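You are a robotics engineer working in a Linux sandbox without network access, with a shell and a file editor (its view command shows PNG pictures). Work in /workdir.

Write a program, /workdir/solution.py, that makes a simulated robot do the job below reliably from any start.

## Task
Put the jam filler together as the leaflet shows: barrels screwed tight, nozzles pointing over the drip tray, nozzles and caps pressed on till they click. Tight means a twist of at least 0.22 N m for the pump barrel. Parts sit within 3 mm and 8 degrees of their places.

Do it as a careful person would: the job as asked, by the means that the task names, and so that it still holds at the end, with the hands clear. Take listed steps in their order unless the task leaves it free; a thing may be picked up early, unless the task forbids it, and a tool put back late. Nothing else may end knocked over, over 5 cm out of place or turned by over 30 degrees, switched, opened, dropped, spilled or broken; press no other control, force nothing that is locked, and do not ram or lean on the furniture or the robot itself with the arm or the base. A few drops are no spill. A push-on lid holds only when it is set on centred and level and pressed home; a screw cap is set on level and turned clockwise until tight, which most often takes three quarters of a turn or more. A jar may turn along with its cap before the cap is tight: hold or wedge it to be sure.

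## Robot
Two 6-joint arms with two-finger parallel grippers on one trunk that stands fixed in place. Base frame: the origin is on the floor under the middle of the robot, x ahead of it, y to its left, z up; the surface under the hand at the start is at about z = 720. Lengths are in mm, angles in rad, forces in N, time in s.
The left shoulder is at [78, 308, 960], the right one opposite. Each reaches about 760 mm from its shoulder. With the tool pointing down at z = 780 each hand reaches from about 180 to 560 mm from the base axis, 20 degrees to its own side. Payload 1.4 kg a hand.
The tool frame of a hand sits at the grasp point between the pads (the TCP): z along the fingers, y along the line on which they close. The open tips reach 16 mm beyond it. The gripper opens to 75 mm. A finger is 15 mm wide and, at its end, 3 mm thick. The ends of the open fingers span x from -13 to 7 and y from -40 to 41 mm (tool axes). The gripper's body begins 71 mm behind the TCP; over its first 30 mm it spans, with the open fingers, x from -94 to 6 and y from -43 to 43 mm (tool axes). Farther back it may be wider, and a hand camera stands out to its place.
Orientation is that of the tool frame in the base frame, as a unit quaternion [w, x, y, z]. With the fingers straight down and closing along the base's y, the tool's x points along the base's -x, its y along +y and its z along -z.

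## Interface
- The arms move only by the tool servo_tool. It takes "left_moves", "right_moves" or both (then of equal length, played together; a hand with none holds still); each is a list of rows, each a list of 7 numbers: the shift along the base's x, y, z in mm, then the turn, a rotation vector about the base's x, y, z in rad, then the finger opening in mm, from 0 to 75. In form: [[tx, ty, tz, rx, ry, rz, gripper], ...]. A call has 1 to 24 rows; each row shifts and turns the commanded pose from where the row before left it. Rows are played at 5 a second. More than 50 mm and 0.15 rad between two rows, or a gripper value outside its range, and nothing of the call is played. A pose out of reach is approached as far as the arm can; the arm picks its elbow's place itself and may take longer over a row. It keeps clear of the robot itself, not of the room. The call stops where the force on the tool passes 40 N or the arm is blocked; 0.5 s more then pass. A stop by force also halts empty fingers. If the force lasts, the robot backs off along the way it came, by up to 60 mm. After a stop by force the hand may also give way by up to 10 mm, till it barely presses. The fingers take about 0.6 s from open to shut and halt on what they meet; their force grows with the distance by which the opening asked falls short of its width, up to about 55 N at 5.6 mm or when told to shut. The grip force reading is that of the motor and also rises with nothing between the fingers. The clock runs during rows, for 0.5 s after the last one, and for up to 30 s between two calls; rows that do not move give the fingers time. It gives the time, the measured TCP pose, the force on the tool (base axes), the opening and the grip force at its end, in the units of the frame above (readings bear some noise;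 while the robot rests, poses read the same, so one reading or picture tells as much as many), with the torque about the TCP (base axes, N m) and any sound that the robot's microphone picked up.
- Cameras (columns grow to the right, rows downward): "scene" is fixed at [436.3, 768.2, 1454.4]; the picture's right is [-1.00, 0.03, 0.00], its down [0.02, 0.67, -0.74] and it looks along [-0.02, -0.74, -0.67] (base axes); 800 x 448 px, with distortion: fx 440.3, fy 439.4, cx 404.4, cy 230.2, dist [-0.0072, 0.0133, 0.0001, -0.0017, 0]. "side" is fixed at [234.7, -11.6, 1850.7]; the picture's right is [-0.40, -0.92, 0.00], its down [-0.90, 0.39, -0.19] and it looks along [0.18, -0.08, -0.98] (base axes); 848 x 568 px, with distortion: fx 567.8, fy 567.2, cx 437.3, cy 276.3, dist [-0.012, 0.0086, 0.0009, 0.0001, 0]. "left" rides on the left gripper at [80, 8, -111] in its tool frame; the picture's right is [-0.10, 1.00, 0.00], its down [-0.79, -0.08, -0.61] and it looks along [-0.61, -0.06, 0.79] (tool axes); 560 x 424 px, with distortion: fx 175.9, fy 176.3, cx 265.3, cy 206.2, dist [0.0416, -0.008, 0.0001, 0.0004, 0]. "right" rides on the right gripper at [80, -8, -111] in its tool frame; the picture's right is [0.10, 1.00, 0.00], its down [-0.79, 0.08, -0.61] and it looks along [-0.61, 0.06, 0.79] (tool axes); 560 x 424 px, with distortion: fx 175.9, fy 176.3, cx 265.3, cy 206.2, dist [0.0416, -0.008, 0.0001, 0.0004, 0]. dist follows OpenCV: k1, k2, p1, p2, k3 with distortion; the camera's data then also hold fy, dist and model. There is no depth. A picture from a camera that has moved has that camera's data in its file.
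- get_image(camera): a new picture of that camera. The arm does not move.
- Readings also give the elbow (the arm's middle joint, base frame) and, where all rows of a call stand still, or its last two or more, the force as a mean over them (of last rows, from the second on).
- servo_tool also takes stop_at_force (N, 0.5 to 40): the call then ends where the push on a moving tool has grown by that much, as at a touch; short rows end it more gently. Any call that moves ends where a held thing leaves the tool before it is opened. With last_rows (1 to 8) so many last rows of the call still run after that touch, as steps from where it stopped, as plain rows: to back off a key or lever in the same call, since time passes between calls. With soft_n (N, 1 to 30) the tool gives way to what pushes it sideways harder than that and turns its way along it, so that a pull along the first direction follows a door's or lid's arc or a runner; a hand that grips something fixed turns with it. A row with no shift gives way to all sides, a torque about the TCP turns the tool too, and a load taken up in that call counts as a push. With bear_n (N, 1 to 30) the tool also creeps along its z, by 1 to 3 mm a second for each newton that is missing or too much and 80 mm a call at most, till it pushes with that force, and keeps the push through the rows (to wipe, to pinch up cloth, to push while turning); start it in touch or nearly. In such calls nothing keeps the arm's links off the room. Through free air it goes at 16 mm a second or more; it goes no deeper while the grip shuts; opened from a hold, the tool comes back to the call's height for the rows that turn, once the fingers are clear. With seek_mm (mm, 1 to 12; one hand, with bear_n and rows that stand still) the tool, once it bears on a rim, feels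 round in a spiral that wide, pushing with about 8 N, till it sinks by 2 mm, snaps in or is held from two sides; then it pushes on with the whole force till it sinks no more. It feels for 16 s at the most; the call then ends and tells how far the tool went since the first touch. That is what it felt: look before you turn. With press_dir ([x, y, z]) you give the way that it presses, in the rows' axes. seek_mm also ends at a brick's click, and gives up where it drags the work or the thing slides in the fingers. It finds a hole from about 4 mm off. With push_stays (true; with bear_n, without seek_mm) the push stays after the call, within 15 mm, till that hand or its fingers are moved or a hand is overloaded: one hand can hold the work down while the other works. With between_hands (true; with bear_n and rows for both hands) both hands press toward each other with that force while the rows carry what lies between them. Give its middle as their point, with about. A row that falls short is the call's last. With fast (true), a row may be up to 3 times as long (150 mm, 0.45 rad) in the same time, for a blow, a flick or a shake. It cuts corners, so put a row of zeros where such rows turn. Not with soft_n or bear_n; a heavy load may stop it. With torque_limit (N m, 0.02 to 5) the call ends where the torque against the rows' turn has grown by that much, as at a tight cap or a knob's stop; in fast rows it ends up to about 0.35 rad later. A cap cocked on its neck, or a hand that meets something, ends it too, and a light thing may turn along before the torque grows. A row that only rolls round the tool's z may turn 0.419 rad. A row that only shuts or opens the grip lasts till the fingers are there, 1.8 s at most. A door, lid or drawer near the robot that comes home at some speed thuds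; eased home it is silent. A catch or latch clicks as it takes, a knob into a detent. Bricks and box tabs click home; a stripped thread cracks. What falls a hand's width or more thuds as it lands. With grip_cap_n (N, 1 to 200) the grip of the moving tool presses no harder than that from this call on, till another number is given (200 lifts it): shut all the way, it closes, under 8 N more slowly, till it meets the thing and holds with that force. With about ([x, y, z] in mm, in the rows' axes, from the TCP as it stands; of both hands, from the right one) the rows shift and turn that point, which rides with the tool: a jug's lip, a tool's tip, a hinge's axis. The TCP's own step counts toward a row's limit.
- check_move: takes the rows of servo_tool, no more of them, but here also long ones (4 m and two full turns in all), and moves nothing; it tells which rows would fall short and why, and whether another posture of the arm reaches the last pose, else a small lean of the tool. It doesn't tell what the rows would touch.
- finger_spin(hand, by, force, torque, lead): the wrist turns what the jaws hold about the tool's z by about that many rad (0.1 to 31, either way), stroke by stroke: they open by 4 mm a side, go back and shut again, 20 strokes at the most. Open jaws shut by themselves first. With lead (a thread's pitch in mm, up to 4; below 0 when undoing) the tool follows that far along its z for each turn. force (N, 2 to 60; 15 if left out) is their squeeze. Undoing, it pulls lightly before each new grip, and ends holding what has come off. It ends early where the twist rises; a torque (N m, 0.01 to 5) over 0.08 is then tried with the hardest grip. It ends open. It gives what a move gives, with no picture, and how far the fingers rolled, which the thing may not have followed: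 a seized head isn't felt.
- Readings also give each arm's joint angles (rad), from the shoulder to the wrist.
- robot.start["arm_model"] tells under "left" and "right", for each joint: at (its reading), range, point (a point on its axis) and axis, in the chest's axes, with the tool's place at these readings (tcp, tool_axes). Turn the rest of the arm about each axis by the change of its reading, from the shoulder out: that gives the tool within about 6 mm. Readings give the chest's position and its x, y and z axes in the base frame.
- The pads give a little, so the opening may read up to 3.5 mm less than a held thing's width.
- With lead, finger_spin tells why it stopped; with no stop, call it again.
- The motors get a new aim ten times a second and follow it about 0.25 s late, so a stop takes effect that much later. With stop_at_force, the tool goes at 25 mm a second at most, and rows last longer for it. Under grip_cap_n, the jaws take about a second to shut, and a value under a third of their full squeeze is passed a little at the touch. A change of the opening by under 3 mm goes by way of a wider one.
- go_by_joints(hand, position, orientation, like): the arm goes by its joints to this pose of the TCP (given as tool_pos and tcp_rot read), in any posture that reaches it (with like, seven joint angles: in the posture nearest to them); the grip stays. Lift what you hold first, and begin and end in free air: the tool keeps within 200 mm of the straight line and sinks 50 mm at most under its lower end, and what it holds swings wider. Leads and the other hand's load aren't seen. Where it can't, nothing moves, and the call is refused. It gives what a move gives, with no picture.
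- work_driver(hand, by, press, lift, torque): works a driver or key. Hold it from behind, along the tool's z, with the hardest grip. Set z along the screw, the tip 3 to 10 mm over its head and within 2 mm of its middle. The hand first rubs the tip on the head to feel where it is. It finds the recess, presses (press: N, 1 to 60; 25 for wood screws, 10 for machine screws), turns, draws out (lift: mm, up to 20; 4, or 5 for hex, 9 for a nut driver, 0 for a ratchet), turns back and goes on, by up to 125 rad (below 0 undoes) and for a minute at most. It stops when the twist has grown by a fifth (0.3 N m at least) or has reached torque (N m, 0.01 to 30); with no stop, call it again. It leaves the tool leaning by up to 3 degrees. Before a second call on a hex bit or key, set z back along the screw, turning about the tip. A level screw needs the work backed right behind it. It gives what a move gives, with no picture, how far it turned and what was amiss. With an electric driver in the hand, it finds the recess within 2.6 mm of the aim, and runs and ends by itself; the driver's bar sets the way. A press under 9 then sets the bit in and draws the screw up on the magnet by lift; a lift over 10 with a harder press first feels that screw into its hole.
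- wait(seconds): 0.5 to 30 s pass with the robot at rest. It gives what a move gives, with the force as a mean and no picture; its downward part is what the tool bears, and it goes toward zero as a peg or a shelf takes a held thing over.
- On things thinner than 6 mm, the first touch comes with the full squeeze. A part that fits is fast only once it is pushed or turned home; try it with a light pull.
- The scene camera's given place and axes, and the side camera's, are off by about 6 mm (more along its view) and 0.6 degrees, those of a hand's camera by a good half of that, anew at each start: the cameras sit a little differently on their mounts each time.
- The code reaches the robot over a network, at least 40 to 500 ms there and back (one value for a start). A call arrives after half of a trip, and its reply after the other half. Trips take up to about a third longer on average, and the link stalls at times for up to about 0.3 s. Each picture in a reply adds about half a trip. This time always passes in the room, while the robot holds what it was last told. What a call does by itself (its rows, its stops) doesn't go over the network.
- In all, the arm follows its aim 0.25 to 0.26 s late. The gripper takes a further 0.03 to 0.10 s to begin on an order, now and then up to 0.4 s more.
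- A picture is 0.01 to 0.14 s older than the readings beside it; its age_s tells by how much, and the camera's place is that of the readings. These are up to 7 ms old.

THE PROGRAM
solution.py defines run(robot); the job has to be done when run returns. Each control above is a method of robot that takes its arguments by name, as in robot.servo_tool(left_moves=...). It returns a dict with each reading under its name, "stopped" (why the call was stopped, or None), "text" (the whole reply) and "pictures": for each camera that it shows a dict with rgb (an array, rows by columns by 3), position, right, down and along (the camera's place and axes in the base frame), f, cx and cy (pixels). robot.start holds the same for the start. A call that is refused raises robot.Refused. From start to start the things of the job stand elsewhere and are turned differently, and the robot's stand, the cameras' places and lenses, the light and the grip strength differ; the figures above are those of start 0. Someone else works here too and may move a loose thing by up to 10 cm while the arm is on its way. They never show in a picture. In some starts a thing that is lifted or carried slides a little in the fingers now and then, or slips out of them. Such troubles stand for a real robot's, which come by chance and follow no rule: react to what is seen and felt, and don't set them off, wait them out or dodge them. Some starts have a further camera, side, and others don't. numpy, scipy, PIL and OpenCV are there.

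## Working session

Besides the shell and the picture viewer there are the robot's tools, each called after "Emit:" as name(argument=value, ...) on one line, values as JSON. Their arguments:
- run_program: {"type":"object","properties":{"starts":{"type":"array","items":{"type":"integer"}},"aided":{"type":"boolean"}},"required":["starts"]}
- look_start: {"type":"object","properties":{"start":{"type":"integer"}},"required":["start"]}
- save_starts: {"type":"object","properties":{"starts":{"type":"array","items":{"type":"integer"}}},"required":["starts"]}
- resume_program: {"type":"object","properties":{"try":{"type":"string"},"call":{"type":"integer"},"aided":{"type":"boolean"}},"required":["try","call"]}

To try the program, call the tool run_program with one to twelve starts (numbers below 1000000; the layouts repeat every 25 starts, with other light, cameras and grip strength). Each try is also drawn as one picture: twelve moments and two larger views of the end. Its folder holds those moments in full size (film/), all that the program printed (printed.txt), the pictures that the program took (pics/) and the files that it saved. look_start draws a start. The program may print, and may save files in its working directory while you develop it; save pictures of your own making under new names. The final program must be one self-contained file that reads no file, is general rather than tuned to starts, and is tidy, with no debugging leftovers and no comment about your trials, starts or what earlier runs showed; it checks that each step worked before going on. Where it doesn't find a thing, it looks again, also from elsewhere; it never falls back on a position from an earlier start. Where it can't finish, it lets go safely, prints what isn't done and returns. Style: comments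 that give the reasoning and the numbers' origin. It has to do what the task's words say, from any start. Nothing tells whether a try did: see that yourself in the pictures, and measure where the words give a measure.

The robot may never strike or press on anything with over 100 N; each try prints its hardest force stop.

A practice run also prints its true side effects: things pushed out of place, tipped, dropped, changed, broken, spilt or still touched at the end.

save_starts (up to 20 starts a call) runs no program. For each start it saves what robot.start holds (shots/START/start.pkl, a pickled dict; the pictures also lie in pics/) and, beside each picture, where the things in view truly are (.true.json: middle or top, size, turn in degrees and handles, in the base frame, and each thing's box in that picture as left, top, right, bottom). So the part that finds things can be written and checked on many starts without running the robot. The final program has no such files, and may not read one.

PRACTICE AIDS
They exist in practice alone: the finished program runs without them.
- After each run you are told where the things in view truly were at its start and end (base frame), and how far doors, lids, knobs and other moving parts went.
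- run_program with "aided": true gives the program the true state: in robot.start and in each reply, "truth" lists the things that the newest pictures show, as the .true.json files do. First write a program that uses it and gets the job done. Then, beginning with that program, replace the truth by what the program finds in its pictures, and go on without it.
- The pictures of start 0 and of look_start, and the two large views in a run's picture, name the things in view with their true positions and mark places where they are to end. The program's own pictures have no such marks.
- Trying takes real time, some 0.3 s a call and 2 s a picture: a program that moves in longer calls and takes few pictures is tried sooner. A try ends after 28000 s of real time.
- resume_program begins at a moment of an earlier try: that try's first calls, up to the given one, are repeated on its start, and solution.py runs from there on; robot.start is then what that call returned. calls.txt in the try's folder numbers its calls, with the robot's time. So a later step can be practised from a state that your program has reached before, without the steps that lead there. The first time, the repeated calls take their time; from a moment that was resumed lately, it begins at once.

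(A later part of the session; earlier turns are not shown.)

```bash
cd /workdir; cat src/m4_find.py; cat src/m6_arms.py
```

```text
from m3_world import *  #DEV


# --------------------------------------------------------------------------
# Finding things
# --------------------------------------------------------------------------

REACHABLE = (245.0, 830.0, -560.0, 700.0)       # the part of the table that is searched: x from, to, y from, to
GRID = 3.0                                      # mm; about a pixel or two in a view of the whole table
AMPLE = 25.0                                    # mm; more clearance than this is not worked out
STEEL_WORTH = 0.35                              # of an edge of steel, for which any clutter passes
HERE = np.zeros((1, 3))


def grid(xs, ys, z=0.0):
    return np.stack(np.meshgrid(xs, ys, [z], indexing="ij"), -1)[:, :, 0]


def cube(reach, step):
    return np.stack(np.meshgrid(*[np.arange(-reach, reach + step / 2, step)] * 3), -1).reshape(-1, 3)


def on_table(x, y, yaw=0.0):
    return shift(x, y, TABLE) @ turn(2, yaw)


def laid(kind, attitude):
    """The pose of a thing turned like that, with its middle over the origin and its lowest point at height 0."""
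    shape, pose = SHAPES[kind], shift(-attitude[:3, 3]) @ attitude
    return shift(*-apply(pose, shape.ball[0])[:2], -apply(pose, shape.corners)[:, 2].min()) @ pose


def sideways(kind, count):
    """The attitudes of a thing that lies on its side, at so many headings."""
    return [turn(2, 2 * np.pi * i / count) @ turn(0, roll) for roll in LYING.get(kind, ()) for i in range(count)]


def around(pose, reach):
    return pose[0, 3] - reach, pose[0, 3] + reach, pose[1, 3] - reach, pose[1, 3] + reach


def best_views(world, views, point, count):
    """The views that show this point largest."""
    def coarseness(view):
        eye = view.pose[:3, 3]
        shown = view.project(point)[1] and not world.hidden(eye, point[None], world.things + view.robot)[0]
        return norm(eye - point) / view.focal[0] + 9 * (not shown)

    return sorted(views, key=coarseness)[:count]


def edge_scores(world, views, thing, offsets=HERE, alone=False):
    """The share of the thing's outline that the views show, with the thing shifted by each offset.
    A very short outline proves little."""
    got, due, length = np.zeros((3, len(offsets)))
    for view in views:
        e = world.edges(view, [thing], alone)
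        stride = 1 + len(e.point) // 70
        for paint in np.unique(e.paint):
            pick = np.flatnonzero(e.paint == paint)[::stride]
            uv, seen = view.project(e.point[pick] + offsets[:, None])
            slope, normal = view.slopes(paint, uv), e.normal[pick].astype(np.float32)
            across = -(slope[..., 0] * normal[:, 0] + slope[..., 1] * normal[:, 1])
            along = np.abs(slope[..., 0] * normal[:, 1] - slope[..., 1] * normal[:, 0])
            clear = np.clip((np.abs(across) if paint == STEEL else across) - along, 0, None)
            worth, shown = STEEL_WORTH if paint == STEEL else 1, (0.3 + 0.7 * seen) @ e.weight[pick] * stride
            got += worth * (clear / (clear + 0.03)) @ e.weight[pick] * stride
            due += worth * shown
            length += shown
    return got / (due + 1e-9) * length / (length + 6)


def colour_votes(world, views, paint, points, against=0.1, backdrop=()):
    """For each point, how much the views that can see it agree that it has this paint, with so many votes against.
    A view has no vote where one of the backdrop's things lies behind the point."""
    got, due = np.zeros(len(points)), np.full(len(points), against)
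    for view in views:
        eye, (uv, seen) = view.pose[:3, 3], view.project(points)
        amount = view.colour(paint, uv)
        seen[seen] = ~world.hidden(eye, points[seen], world.things + view.robot)
        seen[seen] = ~world.hidden(eye, eye + 5 * (points[seen] - eye), backdrop)
        got += amount * seen
        due += seen
    return got / due


def by_colour(world, views, kind, area, count):
    """Places in the area where the kind's spots have their colour, and its surroundings have not."""
    shape = SHAPES[kind]
    pad = norm(shape.spots[:, :2]).max() + 20
    places = grid(np.arange(area[0] - pad, area[1] + pad, GRID), np.arange(area[2] - pad, area[3] + pad, GRID),
                  TABLE + shape.spots[0, 2])
    votes = np.vstack([colour_votes(world, views, shape.paint, rows.reshape(-1, 3)).reshape(rows.shape[:2])
                       for rows in np.array_split(places, 1 + places.size // 100000)]).astype(np.float32)
    half = int(pad / GRID)
    cells = grid(*[np.arange(-half, half + 1) * GRID] * 2)
    yaws = np.arange(1 if kind in ROUND else 48 if kind in ("rack", "nozzle") else 24) * np.pi / 24
    best, which = np.full(votes.shape, -1, np.float32), np.zeros(votes.shape)
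    for yaw in yaws:
        gap = norm(cells[:, :, None, :2] - apply(turn(2, yaw), shape.spots)[:, :2]).min(2)
        inside, outside = gap < GRID, (gap > 15) & (gap < 19)
        score = cv2.filter2D(votes, -1, inside / inside.sum() - 0.7 * outside / outside.sum())
        which[score > best], best = yaw, np.maximum(score, best)
    peaks = np.argwhere((best == cv2.dilate(best, np.ones((9, 9)))) & (best > 0.35))
    peaks = sorted(map(tuple, peaks), key=lambda p: -best[p])
    return [(on_table(*places[p][:2], which[p]), best[p]) for p in peaks
            if area[0] <= places[p][0] <= area[1] and area[2] <= places[p][1] <= area[3]][:count]


def by_edges(world, views, kind, area, count, attitudes=(np.eye(4),)):
    """Places in the area where the kind's outline shows. The outline is drawn anew for each 100 mm tile."""
    found = []
    tile = grid(*[np.arange(-16, 17) * GRID] * 2)
    for x in np.arange(area[0] + 48, area[1] + 48, 33 * GRID):
        for y in np.arange(area[2] + 48, area[3] + 48, 33 * GRID):
            near = sorted(views, key=lambda v: norm(v.pose[:3, 3] - (x, y, TABLE)) / v.focal[0]
                          + 9 * ~v.project(np.array([x, y, TABLE]))[1])[:4]
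            for pose in on_table(x, y) @ attitudes:
                score = edge_scores(world, near, Thing(kind, pose), tile.reshape(-1, 3), True).reshape(tile.shape[:2])
                for p in map(tuple, np.argwhere(score == cv2.dilate(score, np.ones((11, 11))))):
                    found.append((shift(tile[p]) @ pose, score[p]))
    kept, middle = [], SHAPES[kind].ball[0]
    for pose, score in sorted(found, key=lambda f: -f[1])[:30 * count * len(attitudes)]:
        if len(kept) < count and all(norm(apply(pose - other, middle)) > 12 for other, _ in kept) and not overlaps(
                world, Thing(kind, pose)):
            kept.append((pose, score))
    return kept


def gaps(world, points, radii, things):
    """For each row of balls, its least distance from the things."""
    least = np.full(len(points), AMPLE)
    for thing in things:
        pose = world.pose(thing)
        middle, size = thing.shape.ball
        row, ball = np.nonzero(norm(points - apply(pose, middle)) < size + radii + AMPLE)
        if len(row):
            np.minimum.at(least, row, thing.shape.distance(apply(inv(pose), points[row, ball])) - radii[ball])
    return least


def overlaps(world, thing):
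    """Whether the thing would stand in something that is already known."""
    pose = world.pose(thing)
    inner = apply(pose, (thing.shape.corners - thing.shape.ball[0]) * 0.7 + thing.shape.ball[0])
    for other in world.things:
        back = inv(world.pose(other))
        if other is not thing and other.kind != "room" and other.holder not in HANDS and (
                other.shape.distance(apply(back, inner)).min() < -1
                or norm((back @ pose)[:3, 3]) < 15 and other.kind == thing.kind):
            return True
    return False


def refine(world, views, thing, reach):
    """The best score that the thing's outline gets near its pose, and the pose that gets it."""
    steps = np.arange(-reach, reach + 1, GRID / 2)
    offsets = grid(steps, steps).reshape(-1, 3)
    pose, own = world.pose(thing), thing.pose
    best = (-1.0, pose)
    for yaw in [0.0] if thing.kind in ROUND and lean_of(pose) < 0.1 else (0.0, -0.04, 0.04, -0.08, 0.08):
        turned = stepped(pose, np.array([0, 0, 0, 0, 0, yaw]))
        thing.pose = inv(world.pose(thing.holder)) @ turned
        score = edge_scores(world, views, thing, offsets)
        best = max(best, (score.max(), shift(offsets[score.argmax()]) @ turned), key=lambda b: b[0])
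    thing.pose = own
    return best


def candidates(world, views, kind, area, count):
    """Likely poses of upright things of this kind in the area, as (score, pose), the best first.
    The score is that of the outline, less where the colour is poor."""
    if len(SHAPES[kind].spots):
        rough = [(pose, min(colour + 0.2, 1)) for pose, colour in by_colour(world, views, kind, area, count + 3)]
    elif kind in ROUND:
        rough = [(pose, 1) for pose, _ in by_edges(world, views, kind, area, count + 8)]
    else:
        rough = [(pose, 1) for pose, _ in by_edges(world, views, kind, area, count + 2, turn(2, np.radians(range(-9, 10, 3))))]
    fine = [(*refine(world, views, Thing(kind, pose), 9), colour) for pose, colour in rough]
    return sorted(((score * colour, pose) for score, pose, colour in fine), key=lambda c: -c[0])


# ---- things that have fallen, and may lie any way on anything

def blobs(world, views, kind, count):
    """Points over the table, up to the filler's height, that have the kind's paint and belong to nothing known,
    each with how much of that paint there is."""
    shape = SHAPES[kind]
    layer = grid(np.arange(*REACHABLE[:2], 4), np.arange(*REACHABLE[2:], 4), TABLE).reshape(-1, 3)
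    points = np.vstack([p[sum(view.colour(shape.paint, view.project(p)[0]) for view in views) > 1]
                        for p in (layer + z * UP for z in range(3, 175, 5))])
    alike = [t for t in world.things if shape.paint in t.shape.edges[:, 16] and t.kind != "barrel"]
    points = points[(gaps(world, points[:, None], np.zeros(1), alike) > 5) & indoors(world, kind, points)]
    weight = np.clip(colour_votes(world, views, shape.paint, points, 0.7, alike) - 0.4, 0, None) ** 2
    found, size = [], 2 * norm(shape.spots - shape.core).max() + 15
    while weight.any() and len(found) < count:
        own = weight * (norm(points - points[weight.argmax()]) < size)
        found.append((own @ points / own.sum(), own.sum()))
        weight = weight - own
    return found


def indoors(world, kind, points):
    """At which points a thing could be without reaching into the leaflet, the tarts or the walls.
    Those are drawn some 12 mm too large."""
    girth = np.ptp(SHAPES[kind].corners, axis=0).min() / 2
    return gaps(world, points[:, None], np.array([girth]), [t for t in world.things if t.kind == "room"]) > -12


def support_gap(world, kind, pose):
    """How far a thing floats over whatever is nearest (below zero: how far it reaches into it)."""
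    corners = apply(pose, SHAPES[kind].corners)
    others = [t for t in world.things if t.kind != "room" and t.holder not in HANDS]
    return min(corners[:, 2].min() - TABLE, gaps(world, corners[None], np.zeros(len(corners)), others)[0])


def any_way_up(world, views, kind, point):
    """The score and the likeliest pose of a thing with its core near this point. All things that aren't round
    are long in x and come to rest with that about level, so a roll and a yaw will do to begin with."""
    shape, views = SHAPES[kind], best_views(world, views, point, 3)

    def best_of(poses, offsets, alone=False):
        for pose in poses:
            above = offsets[offsets[:, 2] + apply(pose, shape.corners)[:, 2].min() > TABLE - 2.5]
            if len(above):
                score = edge_scores(world, views, Thing(kind, pose), above, alone)
                yield score.max(), shift(above[score.argmax()]) @ pose

    # The steps are to move the farthest corner by some 6 mm, so that its edges are still met.
    step = np.clip(6 / norm(shape.corners - shape.core).max(), 0.13, 0.4)
    rolls = np.linspace(0, 2 * np.pi, 4 * int(np.pi / 2 / max(step, 0.26)), endpoint=False)
    # A ring is the same either way up. So a cap looks from above, and is then taken to be upright.
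    farthest = {"ring": 1.6, "cap": 2.0}.get(kind, 3.15)
    attitudes = np.vstack([turn(2, np.linspace(0, 2 * np.pi, int(2 * np.pi * (np.sin(roll) if kind in ROUND else 1) / step) + 1,
                                               endpoint=False)) @ turn(0, roll)
                           for roll in rolls if kind not in ROUND or roll < farthest])
    rough = sorted(best_of(shift(point) @ attitudes @ shift(-shape.core), cube(9, 3), True), key=lambda f: -f[0])
    fine = [(0.0, shift(point))]
    for _, pose in rough[:6]:
        for size in (0.7 * step, 0.3 * step):
            spins = [motion(np.r_[0, 0, 0, spin]) for spin in cube(size, size) if kind not in ROUND or abs(spin[2]) < 0.01]
            score, pose = max(best_of(pose @ shift(shape.core) @ spins @ shift(-shape.core), cube(3, 1.5)), key=lambda f: f[0])
        fine.append((score - 0.03 * max(abs(support_gap(world, kind, pose)) - 3, 0), pose))
    return max(fine, key=lambda f: f[0])


def suspects(world, views, kind):
    """Points where a missing thing may have its core, the likeliest first. It is less likely far from where it was lost."""
    shape, lost = SHAPES[kind], world.lost.get(kind)
    if len(shape.spots):
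        found = [(point, amount ** 0.2) for point, amount in blobs(world, views, kind, 8) if amount > 0.2]
    else:
        found = [(pose, score) for score, pose in candidates(world, views, kind, REACHABLE, 2)]
        if lost is not None:
            area = np.clip(around(lost, 240), np.repeat(REACHABLE[::2], 2), np.repeat(REACHABLE[1::2], 2))
            found += by_edges(world, views, kind, area, 30, np.array([laid(kind, a) for a in sideways(kind, 24)]))
        found = [(apply(pose, shape.core), score) for pose, score in found if score > 0.2]
    kept = []
    for point, _ in sorted(found, key=lambda f: -f[1] / (1 if lost is None else 1 + norm(f[0][:2] - lost[:2, 3]) / 600)):
        if indoors(world, kind, point[None])[0] and all(norm(point - other) > 15 for other in kept):
            kept.append(point)
    return kept
from m5_plan import *  #DEV
from contextlib import suppress


# --------------------------------------------------------------------------
# Driving the robot
# --------------------------------------------------------------------------

class Trouble(Exception):
    """A step didn't work out."""


TRIM = np.array([7.0] * 3 + [0.05] * 3)       # twice the most that friction keeps the tool from its command
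TOUCH = 16.0                                  # N; twice the most that friction shows as a force in free air
BORNE = 6.5                                   # N; more than it shows upward
VERBOSE = True  #DEV


class Arms:
    """Moves the hands to true poses, and keeps the world model up with what the robot reads and sees."""

    def __init__(self, robot):
        self.robot, self.world = robot, World()
        self.reading, self.clicks = {}, 0
        self.note(robot.start)
        self.command = dict(self.reading)       # rows count from the commanded pose, so it is kept track of
        self.drift = dict.fromkeys(HANDS, 0.0)  # mm by which that may have come to differ from the robot's own sum
        self.opening = dict.fromkeys(HANDS, 75.0)
        pictures = robot.start["pictures"]
        for hand in HANDS:
            self.world.mount[hand] = inv(self.reading[hand]) @ camera_pose(pictures[hand])
            self.world.parking[hand] = parking(self.world, hand, camera_pose(pictures["scene"])[:3, 3])

    def note(self, reply):
        self.reply = reply
        self.clicks += "snap" in (reply.get("heard") or "")
        for hand in HANDS:
            self.reading[hand] = pose = shift(reply[hand + "_tool_pos"])
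            pose[:3, :3] = Rotation.from_quat(np.roll(reply[hand + "_tcp_rot"], -1)).as_matrix()
            self.world.read(hand, pose)
            self.world.width[hand] = reply[hand + "_width"]

    def force(self, hand):
        return np.array(self.reply[hand + "_ft_force"], float)

    def play(self, hand, poses, opening=None, **options):
        """Play commanded poses, one a row. Returns why that was stopped, or None."""
        self.opening[hand] = self.opening[hand] if opening is None else float(opening)
        fine = [self.command[hand]]
        for pose in poses:
            start, step = fine[-1], between(fine[-1], pose)
            count = int(max(norm(step[:3]) / 49, norm(step[3:]) / 0.149)) + 1       # the longest row allowed
            fine += [stepped(start, step * (i + 1) / count) for i in range(count)]
        for i in range(1, len(fine), 24):
            way = np.array([self.command[hand], *fine[i:i + 24]])
            width = self.world.width[hand]
            before = self.reading[hand], self.reply["time_s"], self.drift[hand] > 4.9  #DEV
            rows = [[*step, self.opening[hand]] for step in between(way[:-1], way[1:]).round(5).tolist()]
            try:
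                self.note(self.robot.servo_tool(**{hand + "_moves": rows}, **options))
            except self.robot.Refused as refusal:
                raise Trouble(f"a move of the {hand} hand was refused: {refusal}") from None
            self.command[hand] = way[-1]
            self.drift[hand] += 0.05 * len(rows)
            self.robot.moved(hand, way, before, self.reading[hand], self.reply, options)  #DEV
            short = "out of reach" in self.reply["text"]
            if short: self.robot.log("   short", [l for l in self.reply["text"].split("\n") if "out of reach" in l][0][-110:])  #DEV
            if self.reply["stopped"] or short or "bear_n" in options:
                self.command[hand] = self.reading[hand]
                self.drift[hand] += 5
            load = self.world.load(hand)
            if load and not self.opening[hand] and (
                    self.world.width[hand] < width / 2 or "left the tool" in (self.reply["stopped"] or "")):
                self.world.forget(load)
                raise Trouble(f"the {load.kind} slipped out of the fingers")
            if self.reply["stopped"]:
                return self.reply["stopped"]
            if short:
                return "out of reach" if norm((fine[-1] - self.reading[hand])[:3, 3]) > 10 else None

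    def follow(self, hand, corners, pace=35.0, **options):
        """Go through joint angles by rows of pace mm at most, easing into each corner since the arm lags."""
        poses, q = [], inverse(hand, self.command[hand])[0]
        for goal in corners:
            fine = forward(hand, np.linspace(q, goal, 21))
            steps = between(fine[:-1], fine[1:])
            size = 20 * max(norm(steps[:, :3]).max() / pace, norm(steps[:, 3:]).max() / 0.13)
            if size > 0.01 or goal is corners[-1]:
                count = int(size) + 1
                shares = np.r_[np.arange(1, count), count - 0.3, count] / count
                poses += list(forward(hand, q + shares[:, None] * (goal - q)))
            q = goal
        return self.play(hand, poses, **options)

    def aim_for(self, hand, pose):
        """The command that brings the tool to a true pose."""
        q, room = self.world.joints_for(hand, pose)
        if room < -0.12:
            raise Trouble(f"the {hand} hand can't reach there")
        return forward(hand, q)

    def line(self, hand, pose, pace=20.0, **options):
        """Go straight to a true pose. Returns why that was stopped, or None."""
        start = self.command[hand]
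        step = between(start, self.aim_for(hand, pose))
        count = int(max(norm(step[:3]) / pace, norm(step[3:]) / 0.1)) + 1
        return self.play(hand, [stepped(start, step * (i + 1) / count) for i in range(count)], **options)

    def home_in(self, hand, pose, points, tolerance, trim=np.zeros(6)):
        """Bring these points of the tool to where the pose has them. Friction leaves the joints 2 to 4 mm
        short, and they jump as far when reversed, so small corrections only hunt. But the same way down
        ends within 0.5 mm of the same spot: the hand comes down anew each time, its command trimmed
        by most of the last miss. Returns the trim, which also holds for the way further down."""
        for i in range(6):
            way = [self.aim_for(hand, shift(0, 0, height) @ stepped(pose, trim)) for height in (12, 8, 4, 0)]
            if self.play(hand, way) or norm(self.force(hand)) > TOUCH:
                raise Trouble(f"the {hand} hand met something")
            now = self.world.tool(hand)
            miss = apply(pose, points) - apply(now, points)
            borne = self.force(hand)[2] > BORNE
            if borne:
                miss[:, 2] = 3
            spin = 0.6 * between(now, pose)[3:]
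            lever = pose[:3, :3] @ np.mean(points, 0)
            gain = (0.8, 0.8, 0.4 if i and not borne else 0.8)      # the height scatters by 2 mm from round to round
            trim = np.clip(trim + np.r_[gain * miss.mean(0) - np.cross(spin, lever), spin], -TRIM, TRIM)
            self.robot.log("     .", miss.round(1).tolist(), "borne" if borne else "") if VERBOSE else 0  #DEV
            if norm(miss[:, :2]).max() < tolerance and np.abs(miss[:, 2]).max() < 2:
                break
        self.robot.log("    home", i + 1, miss.round(1).tolist(), trim[:3], f"q3 {self.world.joints[hand][2]:.2f}")  #DEV
        return trim

    def go(self, hand, pose, **options):
        """Go straight to a true pose, where nothing should stop the hand."""
        stopped = self.line(hand, pose, **options)
        if stopped or norm(self.force(hand)) > TOUCH:
            raise Trouble(f"the {hand} hand met something")

    def rise(self, hand, height, **options):
        """Go straight up, and back toward the shoulder where the arm is too short for that."""
        pose = shift(0, 0, height) @ self.world.tool(hand)
        self.go(hand, self.world.pose_at(hand, within_reach(self.world, hand, pose, 0.02)), **options)
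        self.anchor(hand)

    def lower(self, hand, pose, trim=np.zeros(6)):
        """Go down to a true pose, or till something bears the hand. Friction can leave it 8 mm above its command.
        The arm gives 1 mm for 1.5 N, so short ways need no guard against force."""
        for extra in (0, 3, 6, 9):
            height = self.world.tool(hand)[2, 3] - pose[2, 3]
            if height < 1.5 or extra and self.force(hand)[2] > BORNE:
                break
            guard = {"stop_at_force": 9} if height > 14 else {}
            self.line(hand, shift(0, 0, -extra) @ stepped(pose, trim), pace=5 if guard else 3, **guard)

    def rest(self, hand):
        """Stop pushing: aim at where the hand is."""
        self.play(hand, [self.reading[hand]])

    def stay(self, hand, rows=1, **options):
        return self.play(hand, [self.command[hand]] * rows, **options)

    def anchor(self, hand):
        """Make the commanded pose known again; go_by_joints alone takes an absolute one. Free air only."""
        if self.drift[hand] > 2:
            pose = self.command[hand]
            with suppress(self.robot.Refused):      # at the very end of its reach; the guess has to do then
                self.note(self.robot.go_by_joints(
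                    hand=hand, position=pose[:3, 3].tolist(),
                    orientation=np.roll(Rotation.from_matrix(pose[:3, :3]).as_quat(), 1).tolist(),
                    like=np.insert(inverse(hand, pose)[0], 2, 0).tolist()))
                self.drift[hand] = 0.0

    def travel(self, hand, pose, opening=None):
        """Go to a true pose over everything that stands about, with the other arm out of the way."""
        self.park(other_hand(hand))
        self.cross(hand, pose, opening)

    def cross(self, hand, pose, opening=None):
        load = self.world.load(hand)
        wide = self.world.width[hand] if load else max(self.opening[hand], opening or 0)
        corners = route(self.world, hand, pose, wide, load)
        if self.follow(hand, list(corners[1:]), opening=opening):
            raise Trouble(f"the {hand} hand met something on its way")
        self.anchor(hand)

    def park(self, hand):
        pose = self.world.parking[hand].pose
        if norm((self.world.tool(hand) - pose)[:3, 3]) > 60:
            self.cross(hand, pose)

    def picture(self, camera):
        # At full stretch the forearm swings on for a second after a move, which the readings don't show.
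        if camera in HANDS and self.world.joints[camera][2] < 0.62:
            self.note(self.robot.wait(seconds=1))
        return self.world.new_view(camera, self.robot.get_image(camera=camera)["pictures"][camera])
```

```bash
cd /workdir; cp -r src src030; grep -n -B28 -A12 "doesn't go in" runs/030_start222/log.txt | grep -v "     \. " | cut -c1-260
```

```text
588-900     home 6 [[0.3, 0.0, 1.7]] [4.5 2.8 1.8] q3 1.00
589-900   aimed t1266 off[-0.3 -0. ] z66.3 lean[-0.   0.1] part 59/0.40 filler 0.65/219 L0 F[1.7, 0.7, 0.7] w3.4  | d[5.5 6. ] z58 tilt8
590-904   pushed t1270 off[11.4  6.4] z63.1 lean[-2.5 -1.1] part 59/0.40 filler 0.65/219 L0 F[-0.1, -1.8, 5.8] w3.4  | d[6.3 5.9] z55 tilt11
591-906   LOW held hopper part 67/0.36 filler 0.58/167 L0 d[5.6 4.6] z55 tilt11
592-906   rested t1271 off[12.7  8.8] z65.3 lean[-2.3 -2.3] part 67/0.36 filler 0.58/167 L0 F[-0.8, -1.3, 2.5] w3.3  | d[5.6 4.6] z55 tilt11
597-912     home 4 [[-0.6, 0.8, -0.6]] [5.1 1.7 3.5] q3 0.99
598-913   LOW held hopper part 62/0.44 filler 0.55/205 L0 d[5.6 4.5] z65 tilt8
601-915     home 2 [[-1.4, 0.0, 1.7]] [ 2.5 -0.1 -0. ] q3 0.99
602-916   LOW held hopper part 59/0.39 filler 0.63/216 L0 d[4.6 4.9] z58 tilt7
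603-916   by hand t1281 off[1.6 0.6] z66.3 lean[-0.8 -0.2] part 59/0.39 filler 0.63/216 L0 F[2.3, 0.6, 1.9] w3.4  | d[4.6 4.9] z58 tilt7
610-922     home 6 [[2.2, -0.6, -1.9]] [3.6 2.5 0.3] q3 0.94
611-922   aimed t1290 off[-2.2  0.6] z69.9 lean[0.1 0.2] part 59/0.39 filler 0.63/216 L0 F[0.9, -0.1, 0.6] w3.4  | d[6.4 2.4] z62 tilt6
612-925   pushed t1294 off[12.5  6.3] z64.2 lean[-2.4 -1.3] part 59/0.39 filler 0.63/216 L0 F[-0.7, -0.9, 6.6] w3.4  | d[5.4 4.3] z56 tilt9
613-927   LOW held hopper part 69/0.30 filler 0.63/165 L0 d[4.9 5. ] z56 tilt9
614-927   rested t1294 off[12.3  5.5] z65.1 lean[-1.3 -1.2] part 69/0.30 filler 0.63/165 L0 F[1.2, 0.6, 3.3] w3.3  | d[4.9 5. ] z56 tilt9
615:927 TROUBLE the hopper doesn't go in [([647.0, 59.0, 845.0], [776.0, 914.0], 9)]
616-932   LOW held hopper part 101/0.17 filler 0.76/78 L0 d[6.7 4.7] z27 tilt6
620-935     home 3 [[0.9, -0.4, -0.1]] [4.4 1.2 3.8] q3 2.77
621-940   put down t1314 off[ -57.9 -253.8] z4.2 lean[-5.1 -1. ] part 101/0.17 filler 0.76/78 L0 F[0.3, 1.3, 0.4] w3.4  | d[2.4 8.2] z-10 tilt12
622-943    SHIFTED hopper 79/0.15>86/0.55 [ 1.4 18.8 -0.1 -0.2 -0.2  0.1] d[ 5.8 -7.4] z-2 tilt2
623-949    vantage left [589.8 110.1 939.9] 0 True
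624-951    vantage left [429.8 110.1 925. ] 0 True
625-954    vantage right [ 589.9 -120.   929.9] 0 True
626-954    trace base 0.51
627-954    trace rack 0.64
```

```bash
cd /workdir; sed -n 1,215p src/m3_world.py
```

```text
from m2_shapes import *  #DEV


# --------------------------------------------------------------------------
# Pictures
# --------------------------------------------------------------------------

def lookup(image, uv):
    uv = uv.astype(np.float32)
    flat = np.resize(uv.reshape(-1, 2), (-(-uv[..., 0].size // 2000), 2000, 2))   # remap limits the sides
    out = cv2.remap(image, flat, None, cv2.INTER_LINEAR)
    return out.reshape((-1,) + image.shape[2:])[:uv[..., 0].size].reshape(uv.shape[:-1] + image.shape[2:])


def camera_pose(picture):
    u, _, v = np.linalg.svd(np.array([picture[k] for k in ("right", "down", "along")], float).T)
    pose = shift(picture["position"])
    pose[:3, :3] = u @ v
    return pose


class View:
    """A picture, its lens, and the best guess of where it was taken from."""

    def __init__(self, picture, hand=None):
        self.pose, self.hand = camera_pose(picture), hand
        self.focal = np.array([picture["f"], picture.get("fy", picture["f"])])
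        self.centre = np.array([picture["cx"], picture["cy"]])
        self.dist = picture.get("dist", (0.0,) * 5)
        self.slot = None            # set once the view has a pose of its own in the filter
        self.robot = []             # the robot's own parts, as they stood
        self.maps = {}
        rgb = np.asarray(picture["rgb"], np.float32)
        self.size = np.array(rgb.shape[1::-1])
        # Brightness and colour cast differ, so the table's colour is scaled to (1, 1, 1).
        table = np.stack(np.meshgrid(np.arange(340, 700, 12), np.arange(-450, 550, 12), [TABLE]), -1)
        uv, seen = self.project(table.reshape(-1, 3))
        colours = lookup(rgb, uv[seen]) if seen.sum() > 100 else rgb[::8, ::8].reshape(-1, 3)
        bright = colours.sum(1)
        low, high = np.percentile(bright, (35, 70))
        grey = np.median(colours[(bright >= low) & (bright <= high)], 0)
        self.image = cv2.GaussianBlur(rgb / np.maximum(grey, 5), (0, 0), 0.6)
        self.rgb = picture["rgb"]  #DEV

    def project(self, points, margin=3):
        """Pixels of points in the base frame, and which of them fall into the picture."""
        c = (points - self.pose[:3, 3]) @ self.pose[:3, :3]
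        depth = np.maximum(c[..., 2], 1e-3)
        x, y = c[..., 0] / depth, c[..., 1] / depth
        r2 = np.minimum(x * x + y * y, 5.0)         # the lens model folds back beyond the corners
        k1, k2, p1, p2, k3 = self.dist
        k = 1 + r2 * (k1 + r2 * (k2 + r2 * k3))
        u = self.focal[0] * (x * k + 2 * p1 * x * y + p2 * (r2 + 2 * x * x)) + self.centre[0]
        v = self.focal[1] * (y * k + p1 * (r2 + 2 * y * y) + 2 * p2 * x * y) + self.centre[1]
        seen = ((depth > 12) & (r2 < 5) & (u > margin) & (v > margin)
                & (u < self.size[0] - 1 - margin) & (v < self.size[1] - 1 - margin))
        return np.stack([np.where(seen, u, -9), np.where(seen, v, -9)], -1), seen

    def gradient(self, points):
        """How the pixels (2 rows) of points in view change as the points move."""
        uv = self.project(points, -9)[0]
        return np.stack([(self.project(points + 0.02 * axis, -9)[0] - uv) / 0.02 for axis in np.eye(3)], -1)

    def lead(self, paint):
        """By how much red, green or blue leads the other two. That is nothing on any grey, light or dark."""
        return np.maximum(self.image[..., paint] - np.delete(self.image, paint, 2).max(2), 0)

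    def colour(self, paint, uv, blur=0.0):
        """How much these pixels look like this paint, from 0 to 1."""
        if ("colour", paint, blur) not in self.maps:
            top = self.image.max(2)
            if paint == DARK:
                amount = (0.65 - top - np.ptp(self.image, axis=2)) * 5
            else:
                amount = (self.lead(paint) / (top + 0.15) - 0.12) * (3, 5, 6)[paint]
            amount = (np.clip(amount, 0, 1) * 255).astype(np.uint8)
            self.maps["colour", paint, blur] = cv2.GaussianBlur(amount, (0, 0), blur) if blur else amount
        return lookup(self.maps["colour", paint, blur], uv) / np.float32(255)

    def slopes(self, paint, uv):
        """The picture's blurred gradient at these pixels, in the direction of this paint."""
        key = "slopes", min(paint, DARK)
        if key not in self.maps:
            shade = 1.5 * self.lead(paint) if paint < DARK else self.image @ PAINTS[DARK]
            shade = cv2.GaussianBlur(shade, (0, 0), 0.8)
            self.maps[key] = np.dstack([cv2.Sobel(shade, -1, *d, scale=500) for d in ((1, 0), (0, 1))]).astype(np.int16)
        return lookup(self.maps[key], uv) / np.float32(-4000 if paint == LIGHT else 4000)

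    def nearest_edges(self, uv, normal, paint, spread):
        """Along each normal, the offset (px) and steepness of the likeliest edge of that paint."""
        reach = np.ceil(2.2 * spread.max()) + 1.5
        s = np.arange(-reach, reach + 0.1, 0.5)
        line = uv[:, None] + s[:, None] * normal[:, None]
        sideways = (normal[:, ::-1] * (0.7, -0.7))[:, None]
        profile = (lookup(self.image, line + sideways) + lookup(self.image, line - sideways)) / 2
        fall = profile[:, :-2] - profile[:, 2:]
        steep = np.where((paint == STEEL)[:, None], np.abs(fall.mean(2)), (fall @ PAINTS[paint][..., None])[..., 0])
        a, b, c = steep[:, :-2], steep[:, 1:-1], steep[:, 2:]
        merit = ((b >= a) & (b > c)) * np.sqrt(np.clip(b, 0, 0.4)) * np.exp(-0.5 * (s[2:-2] / spread[:, None]) ** 2)
        best = np.arange(len(uv)), merit.argmax(1)
        a, b, c = a[best], b[best], c[best]
        return s[2:-2][best[1]] + 0.25 * (a - c) / np.minimum(a - 2 * b + c, -1e-6), b * (merit[best] > 0.01)


class Edges:
    """Edge points of the model: whose they are, where, along and outward, their paint, weight and length,
    and whether they are outline."""

    def __init__(self, *columns):
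        self.columns = columns
        self.owner, self.point, self.along, self.out, self.paint, self.weight, self.length, self.outer = columns[:8]

    def only(self, keep):
        return Edges(*(c[keep] for c in self.columns))

    def seen_by(self, view):
        """Add the pixel, the outward normal there, and how a shift of the point moves it along that."""
        self.uv, gradient = view.project(self.point)[0], view.gradient(self.point)
        along, out = ((gradient @ v[..., None])[..., 0] for v in (self.along, self.out))
        self.normal = along[:, ::-1] * (1, -1) / (norm(along)[:, None] + 1e-9)
        self.normal *= np.where((self.normal * out).sum(1) < 0, -1, 1)[:, None]
        self.gradient = (self.normal[:, None] @ gradient)[:, 0]
        self.weight = self.weight * np.minimum(norm(along) * self.length / 4, 1)
        return self


# --------------------------------------------------------------------------
# The world model: one Kalman filter over the arms' errors and all poses
# --------------------------------------------------------------------------

class Thing:
    """A rigid thing. Its pose is given in its holder: another thing, a hand, or (None) the room."""

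    def __init__(self, kind, pose, holder=None):
        self.kind, self.shape, self.pose, self.holder = kind, SHAPES.get(kind), pose, holder
        self.slot = None
        self.fitted = False         # whether it has gone into the filler


def screws(pose, axes=np.eye(3)):
    """How six small steps of a pose (shifts along the axes, turns about them through its origin)
    move space: each column is (v, w) with dX = v + w x X."""
    return np.block([[axes, np.cross(pose[:3, 3], axes.T).T], [np.zeros((3, 3)), axes]])


# An arm's errors: joint zeros, play, where the arm stands, the camera's mount, and sag per lever.
ZERO, PLAY, STAND, MOUNT, SAG = slice(0, 6), slice(6, 12), slice(12, 15), slice(15, 21), slice(21, 24)
PLAY_SPREAD = np.array([2.0, 2.0, 3.0, 3.5, 3.5, 4.0]) * 1e-3
ARM_SPREAD = np.r_[[0.02] * 3, [0.06] * 3, PLAY_SPREAD, [10.0] * 3, [3.5] * 3, [0.005] * 3, [0.008] * 3]
EDGE_NOISE = 0.5                    # px, for 4 px of a clear edge
NARROW, WIDE = (4, 2.2, 1.3, 0.9), (8, 5, 3, 2, 1.3, 0.9)       # px; how far edges are looked for, round by round


def agreement(seen, things):
    """From what a fit returned: the share of these things' outline that was found, and how much was due."""
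    due, share = np.array([seen.get(t, (0, 0)) for t in things]).T
    return due @ share / (due.sum() + 1e-6), due.sum()


def doubtful(seen, things, least, enough):
    """Whether enough of these things' outline was due, and less than the least share was found."""
    share, due = agreement(seen, things)
    return due > enough and share < least


class World:
    def __init__(self):
        self.things = []
        self.errors = {h: np.zeros(len(ARM_SPREAD)) for h in HANDS}
        self.arm_slot = {h: np.arange(len(ARM_SPREAD)) + i * len(ARM_SPREAD) for i, h in enumerate(HANDS)}
        # Blur makes outlines seem a little larger or smaller than they are. Unless that is learnt for each
        # shape, it passes for distance: 0.3 mm on a radius of 15 mm is 3 mm at a hand camera's range.
        self.swell = np.zeros(len(SHAPES))
        self.swell_slot = np.arange(len(SHAPES)) + 2 * len(ARM_SPREAD)
        self.cov = np.diag(np.r_[ARM_SPREAD, ARM_SPREAD, [0.4] * len(SHAPES)] ** 2)
        self.posed = []             # the things and views that have a slot in cov
        self.fixed = {}             # camera: its pose, as a thing
        self.lost = {}              # kind: where one of it was when it was lost sight of
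        self.joints, self.width, self.mount, self.parking, self.frame_cache = {}, {}, {}, {}, {}    # for each hand

    # ---- the arms

    @staticmethod
    def levers(hand, q):
        """Gravity's lever (in 100 mm) on the elbow and the next two joints, through the gripper."""
        frames = chain(hand, q)
        points, axes = joint_lines(hand, frames)
        middle = apply(frames[-1], [(-44.0, 0, -110)])
        return np.cross(axes, middle - points)[..., 2:5, 2] / -100

    def joint_error(self, hand, q):
        e = self.errors[hand]
        error = e[ZERO] + e[PLAY] + 0 * q
        error[..., 2:5] += e[SAG] * self.levers(hand, q)
        return error

    def read(self, hand, pose):
        """Take in the tool pose that the motors give. The joints' play changes as they move."""
        q = inverse(hand, pose)[0]
        keep = np.exp(-np.abs(q - self.joints.get(hand, q)) / 0.25 - 0.02)
        slot = self.arm_slot[hand][PLAY]
        self.errors[hand][PLAY] *= keep
        self.cov[slot] *= keep[:, None]
        self.cov[:, slot] *= keep
        self.cov[slot, slot] += (1 - keep ** 2) * PLAY_SPREAD ** 2
        self.joints[hand] = q

    def frames(self, hand):
        q, errors = self.joints[hand], self.errors[hand]
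        key = q.tobytes() + errors.tobytes()
        if self.frame_cache.get(hand, (None,))[0] != key:
            self.frame_cache[hand] = key, [shift(errors[STAND]) @ f for f in chain(hand, q + self.joint_error(hand, q))]
        return self.frame_cache[hand][1]

    def tool(self, hand):
```

```bash
cd /workdir; awk '/### 14 hopper/{f=1} f' runs/030_start222/log.txt | grep -v "     \. " | cut -c1-200 | head -30; echo; awk '/### 14 hopper/{c++} c>=2' runs/030_start222/log.txt | grep -v "     \. " | cut -c1-200 | head -50
```

```text
834 ### 14 hopper right tilt 55 cost 2.3 at [ 675.8 -163.   727.8] lean 0 
841     home 1 [[1.4, 2.1, -1.0]] [ 1.1  1.6 -0.9] q3 1.35
843     home 1 [[-1.0, 0.1, 0.6]] [ 0.3  1.7 -0.4] q3 1.36
846    out of rack [ 0.   0.5 -3.7] 0.94/14 [ 1.   1.1 -2.4 -0.8 -0.1  0.2]
849   LOW held hopper part 62/0.26 filler 0.54/187 L0 d[ 7.4 10.7] z66 tilt7
849   brought t1209 off[-4.8 -3.7] z75.5 lean[0.3 0.3] part 62/0.26 filler 0.54/187 L0 F[-1.2, -0.6, -1.1] w3.4  | d[ 7.4 10.7] z66 tilt7
852     home 2 [[0.5, 1.2, -0.8]] [2.8 3.6 3.1] q3 0.75
853   LOW held hopper part 62/0.32 filler 0.52/175 L0 d[ 7.3 10.4] z64 tilt7
854     home 1 [[0.7, -0.5, -0.6]] [3.1 2.9 2.6] q3 0.77
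855   LOW held hopper part 62/0.31 filler 0.55/185 L0 d[ 8.1 10.5] z60 tilt7
855   by hand t1214 off[-0.1  0.8] z68.6 lean[-0.1  0.1] part 62/0.31 filler 0.55/185 L0 F[1.2, 0.9, 1.4] w3.4  | d[ 8.1 10.5] z60 tilt7
861     home 6 [[-2.0, -1.2, 0.9]] [2.4 1.5 2.3] q3 0.79
861   aimed t1223 off[2.  1.1] z67.1 lean[-0.5 -0.2] part 62/0.31 filler 0.55/185 L0 F[3.8, 1.8, 2.1] w3.4  | d[ 7.4 10.4] z58 tilt8
862   pushed t1224 off[4.8 1.4] z64.4 lean[-1.  -0.4] part 62/0.31 filler 0.55/185 L0 F[2.3, -0.3, 6.9] w3.4  | d[ 7.1 10.4] z58 tilt10
864   LOW held hopper part 68/0.23 filler 0.56/151 L0 d[ 8.3 11.2] z57 tilt10
864   rested t1225 off[4.7 0.3] z65.5 lean[ 0.  -0.1] part 68/0.23 filler 0.56/151 L0 F[4.4, 2.6, 2.0] w3.4  | d[ 8.3 11.2] z57 tilt10
869     home 3 [[-0.1, 0.8, -0.4]] [4.  1.3 1.3] q3 0.84
870    SLID hopper 62/0.29>61/0.58 [-1.   4.   3.1 -1.1  1.7  1.4] d[5.6 6.1] z64 tilt9
874     home 4 [[-1.0, 0.4, -1.3]] [4.1 2.9 3.6] q3 1.02
875   LOW held hopper part 63/0.39 filler 0.57/203 L0 d[6.  6.8] z60 tilt9
875   by hand t1237 off[ 1.8 -1.7] z68.8 lean[-0.5  0.1] part 63/0.39 filler 0.57/203 L0 F[0.8, 0.8, 0.7] w3.4  | d[6.  6.8] z60 tilt9
881     home 6 [[-0.1, 1.0, 1.8]] [1.9 4.  2.1] q3 1.02
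881   aimed t1246 off[ 0.1 -1. ] z66.2 lean[-0.1  0.1] part 63/0.39 filler 0.57/203 L0 F[4.1, 1.7, 0.4] w3.4  | d[5.3 7.2] z56 tilt8
885   pushed t1250 off[9.7 5.8] z62.6 lean[-2.3 -1.1] part 63/0.39 filler 0.57/203 L0 F[-1.0, -1.2, 6.2] w3.4  | d[5.9 6.5] z54 tilt11
887   LOW held hopper part 64/0.27 filler 0.59/175 L0 d[5.  6.7] z54 tilt11
887   rested t1250 off[10.4  5.8] z64.7 lean[-1.9 -1.4] part 64/0.27 filler 0.59/175 L0 F[2.3, 1.0, 2.4] w3.4  | d[5.  6.7] z54 tilt11
891     home 2 [[-0.4, -0.8, -1.7]] [2.2 0.7 0.9] q3 0.98
892   LOW held hopper part 64/0.41 filler 0.56/187 L0 d[4.6 6.3] z65 tilt9
893     home 1 [[-0.7, -0.7, 1.8]] [1.8 0.5 2.4] q3 1.01
894   LOW held hopper part 59/0.40 filler 0.65/219 L0 d[5.5 7.4] z57 tilt9

954 ### 14 hopper left tilt 40 cost 1.2 at [ 415.3 -185.2  720.5] lean 0 
959    SHIFTED hopper 103/0.34>103/0.76 [-0.2 -5.8  0.1 -0.   0.2  0.1] d[5.1 3.7] z0 tilt0
963     home 2 [[1.4, -0.3, 0.6]] [ 1.3 -1.8 -2.2] q3 1.14
965     home 1 [[-0.0, 1.1, -0.3]] [ 1.3 -0.9 -2.4] q3 1.16
970   brought t1364 off[-9.9 -0.4] z87.9 lean[ 0.9 -0.4] part 64/0.56 filler 0.57/199 L1 F[0.0, -0.5, -0.2] w2.9  | d[5.  0.6] z87 tilt1
978     home 6 [[0.2, -0.6, 3.0]] [ 4.9 -1.6  6.5] q3 0.88
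982     home 3 [[-0.6, 0.8, 0.2]] [ 4.1 -1.6  5.2] q3 0.89
983   by hand t1379 off[1.8 0.8] z66.7 lean[-0.3 -0.1] part 56/0.53 filler 0.53/180 L0 F[4.5, -1.4, -0.3] w2.9  | d[4.5 1.1] z67 tilt0
988     home 5 [[0.3, -0.3, 1.1]] [ 4.  -2.5  2.1] q3 0.86
988   aimed t1386 off[-0.3  0.3] z66.9 lean[ 0.3 -0.1] part 56/0.53 filler 0.53/180 L0 F[2.8, -0.7, -0.2] w2.9  | d[4.  1.6] z65 tilt1
989   pushed t1387 off[ 1.2 -0.8] z54.7 lean[ 0.1 -0. ] part 56/0.53 filler 0.53/180 L0 F[5.5, -1.5, -0.5] w2.9  | d[3.7 1.6] z53 tilt0
990   lowered t1388 off[ 2.6 -0.1] z45.6 lean[0.  0.1] part 56/0.53 filler 0.53/180 L0 F[3.6, -1.1, 0.5] w2.9  | d[3.5 0.8] z45 tilt0
992   LOW held hopper part 52/0.29 filler 0.59/219 L0 d[ 4.  -0.5] z46 tilt0
992   rested t1389 off[0.8 0.9] z45.3 lean[ 0.8 -1.1] part 52/0.29 filler 0.59/219 L0 F[-4.6, 2.9, -1.0] w2.9  | d[ 4.  -0.5] z46 tilt0
996   left 67/0.96 t1393 off[ 1.3 -1.1] z44.7 lean[0.7 0.2] part 67/0.81 filler 0.64/198 L0   | d[4.3 1.5] z45 tilt0
996 == cp 15
996 ### 15 follower right tilt 55 cost 6.7 at [ 505.5 -315.1  720.3] lean 1 
1004     home 2 [[-0.7, 1.2, -0.8]] [1.9 1.3 0.9] q3 2.38
1006     home 1 [[0.4, 0.5, 1.1]] [2.2 1.7 1.8] q3 2.38
1012   brought t1417 off[-1.6  2.8] z187.2 lean[-0.1 -0. ] part 66/0.78 filler 0.50/109 L0 F[-5.5, -2.6, -2.0] w16.7  | d[2.  0.6] z186 tilt0
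1019     home 6 [[0.7, 1.5, 5.3]] [5.3 2.6 7. ] q3 0.70
1025     home 5 [[-0.3, 0.5, 1.1]] [3.5 2.2 6.3] q3 0.69
1026   by hand t1434 off[ 1.1 -0.1] z166.0 lean[-0.2  0.1] part 64/0.84 filler 0.60/141 L0 F[3.1, 2.1, 0.1] w16.6  | d[1.7 0.3] z165 tilt1
1032     home 6 [[0.8, 1.5, 4.6]] [2.4 4.7 7. ] q3 0.71
1032   aimed t1442 off[-0.7 -1.5] z161.9 lean[0.4 0.1] part 64/0.84 filler 0.60/141 L0 F[6.1, 3.3, -0.7] w16.6  | d[2.3 0.7] z159 tilt1
1034   pushed t1444 off[1.3 0.7] z151.7 lean[ 0.  -0.1] part 64/0.84 filler 0.60/141 L0 F[4.0, 2.7, 0.3] w16.6  | d[ 2.6 -0.4] z150 tilt1
1037   lowered t1449 off[1.8 0.6] z96.9 lean[-0.4 -0.3] part 64/0.84 filler 0.60/141 L0 F[-0.3, -0.5, -0.6] w16.6  | d[3. 0.] z97 tilt0
1039   LOW held follower part 0/0.00 filler 0.59/347 L0 d[ 2.1 -0.8] z92 tilt0
1039   rested t1450 off[1.9 0.1] z94.3 lean[-0.5 -0.3] part 0/0.00 filler 0.59/347 L0 F[3.0, 1.6, -0.5] w16.6  | d[ 2.1 -0.8] z92 tilt0
1043   left 4/0.56 t1453 off[ 0.1 -0.2] z91.2 lean[ 0.2 -0.2] part 5/1.00 filler 0.62/225 L0   | d[ 3.3 -1.3] z91 tilt0
1045   left 17/0.68 t1454 off[-0.  -1.1] z91.4 lean[ 0.1 -1.3] part 17/0.96 filler 0.60/140 L1   | d[4.7 1.2] z91 tilt0
1045 == cp 16
1045 ### 16 lid left tilt 45 cost 1.5 at [607.6 420.8 719.4] lean 0 
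1052     home 1 [[2.3, 0.9, -0.4]] [ 1.8  0.7 -0.4] q3 1.69
1054     home 1 [[0.3, -0.3, 0.4]] [ 2.   0.4 -0.1] q3 1.69
1059   brought t1476 off[-4.4  5.5] z174.1 lean[ 1.8 -0.8] part 63/0.65 filler 0.62/210 L0 F[5.1, -2.3, -0.5] w18.5  | d[3.8 2.3] z173 tilt2
1064     home 4 [[1.5, -0.2, 0.9]] [ 4.6 -1.   4.6] q3 0.96
1071     home 6 [[-1.9, 0.1, -5.3]] [ 3.9 -1.3  3.5] q3 0.96
1072   by hand t1491 off[ 2.3 -1. ] z172.4 lean[-0.5  0.5] part 63/0.68 filler 0.65/191 L0 F[1.8, -0.7, 1.1] w18.5  | d[2.7 2.4] z171 tilt1
1074     home 2 [[0.1, 0.3, -1.8]] [ 3.3 -1.4  1.3] q3 0.97
1074   aimed t1494 off[-0.1 -0.3] z168.3 lean[-0. -0.] part 63/0.68 filler 0.65/191 L0 F[-4.5, 2.4, -0.2] w18.5  | d[3.1 2.9] z167 tilt0
1075   pushed t1496 off[ 0.3 -1.3] z156.5 lean[-0.2  0.2] part 63/0.68 filler 0.65/191 L0 F[-0.1, 0.6, 0.5] w18.5  | d[3.8 3.8] z155 tilt0
1075   lowered t1496 off[ 0.3 -1.3] z156.5 lean[-0.2  0.2] part 63/0.68 filler 0.65/191 L0 F[-0.1, 0.6, 0.5] w18.5  | d[3.8 3.8] z155 tilt0
1077   rested t1497 off[ 2.2 -0.4] z155.5 lean[ 1.  -0.4] part 47/0.94 filler 0.59/200 L0 F[2.2, -1.5, 1.3] w18.5  | d[2.1 3.2] z155 tilt0
1081   left 67/0.78 t1500 off[ 1.9 -0.3] z155.4 lean[ 1.1 -0.6] part 67/0.77 filler 0.64/207 L0   | d[1.7 2.7] z155 tilt0
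1084 END 17 cpu 124.730527561
```

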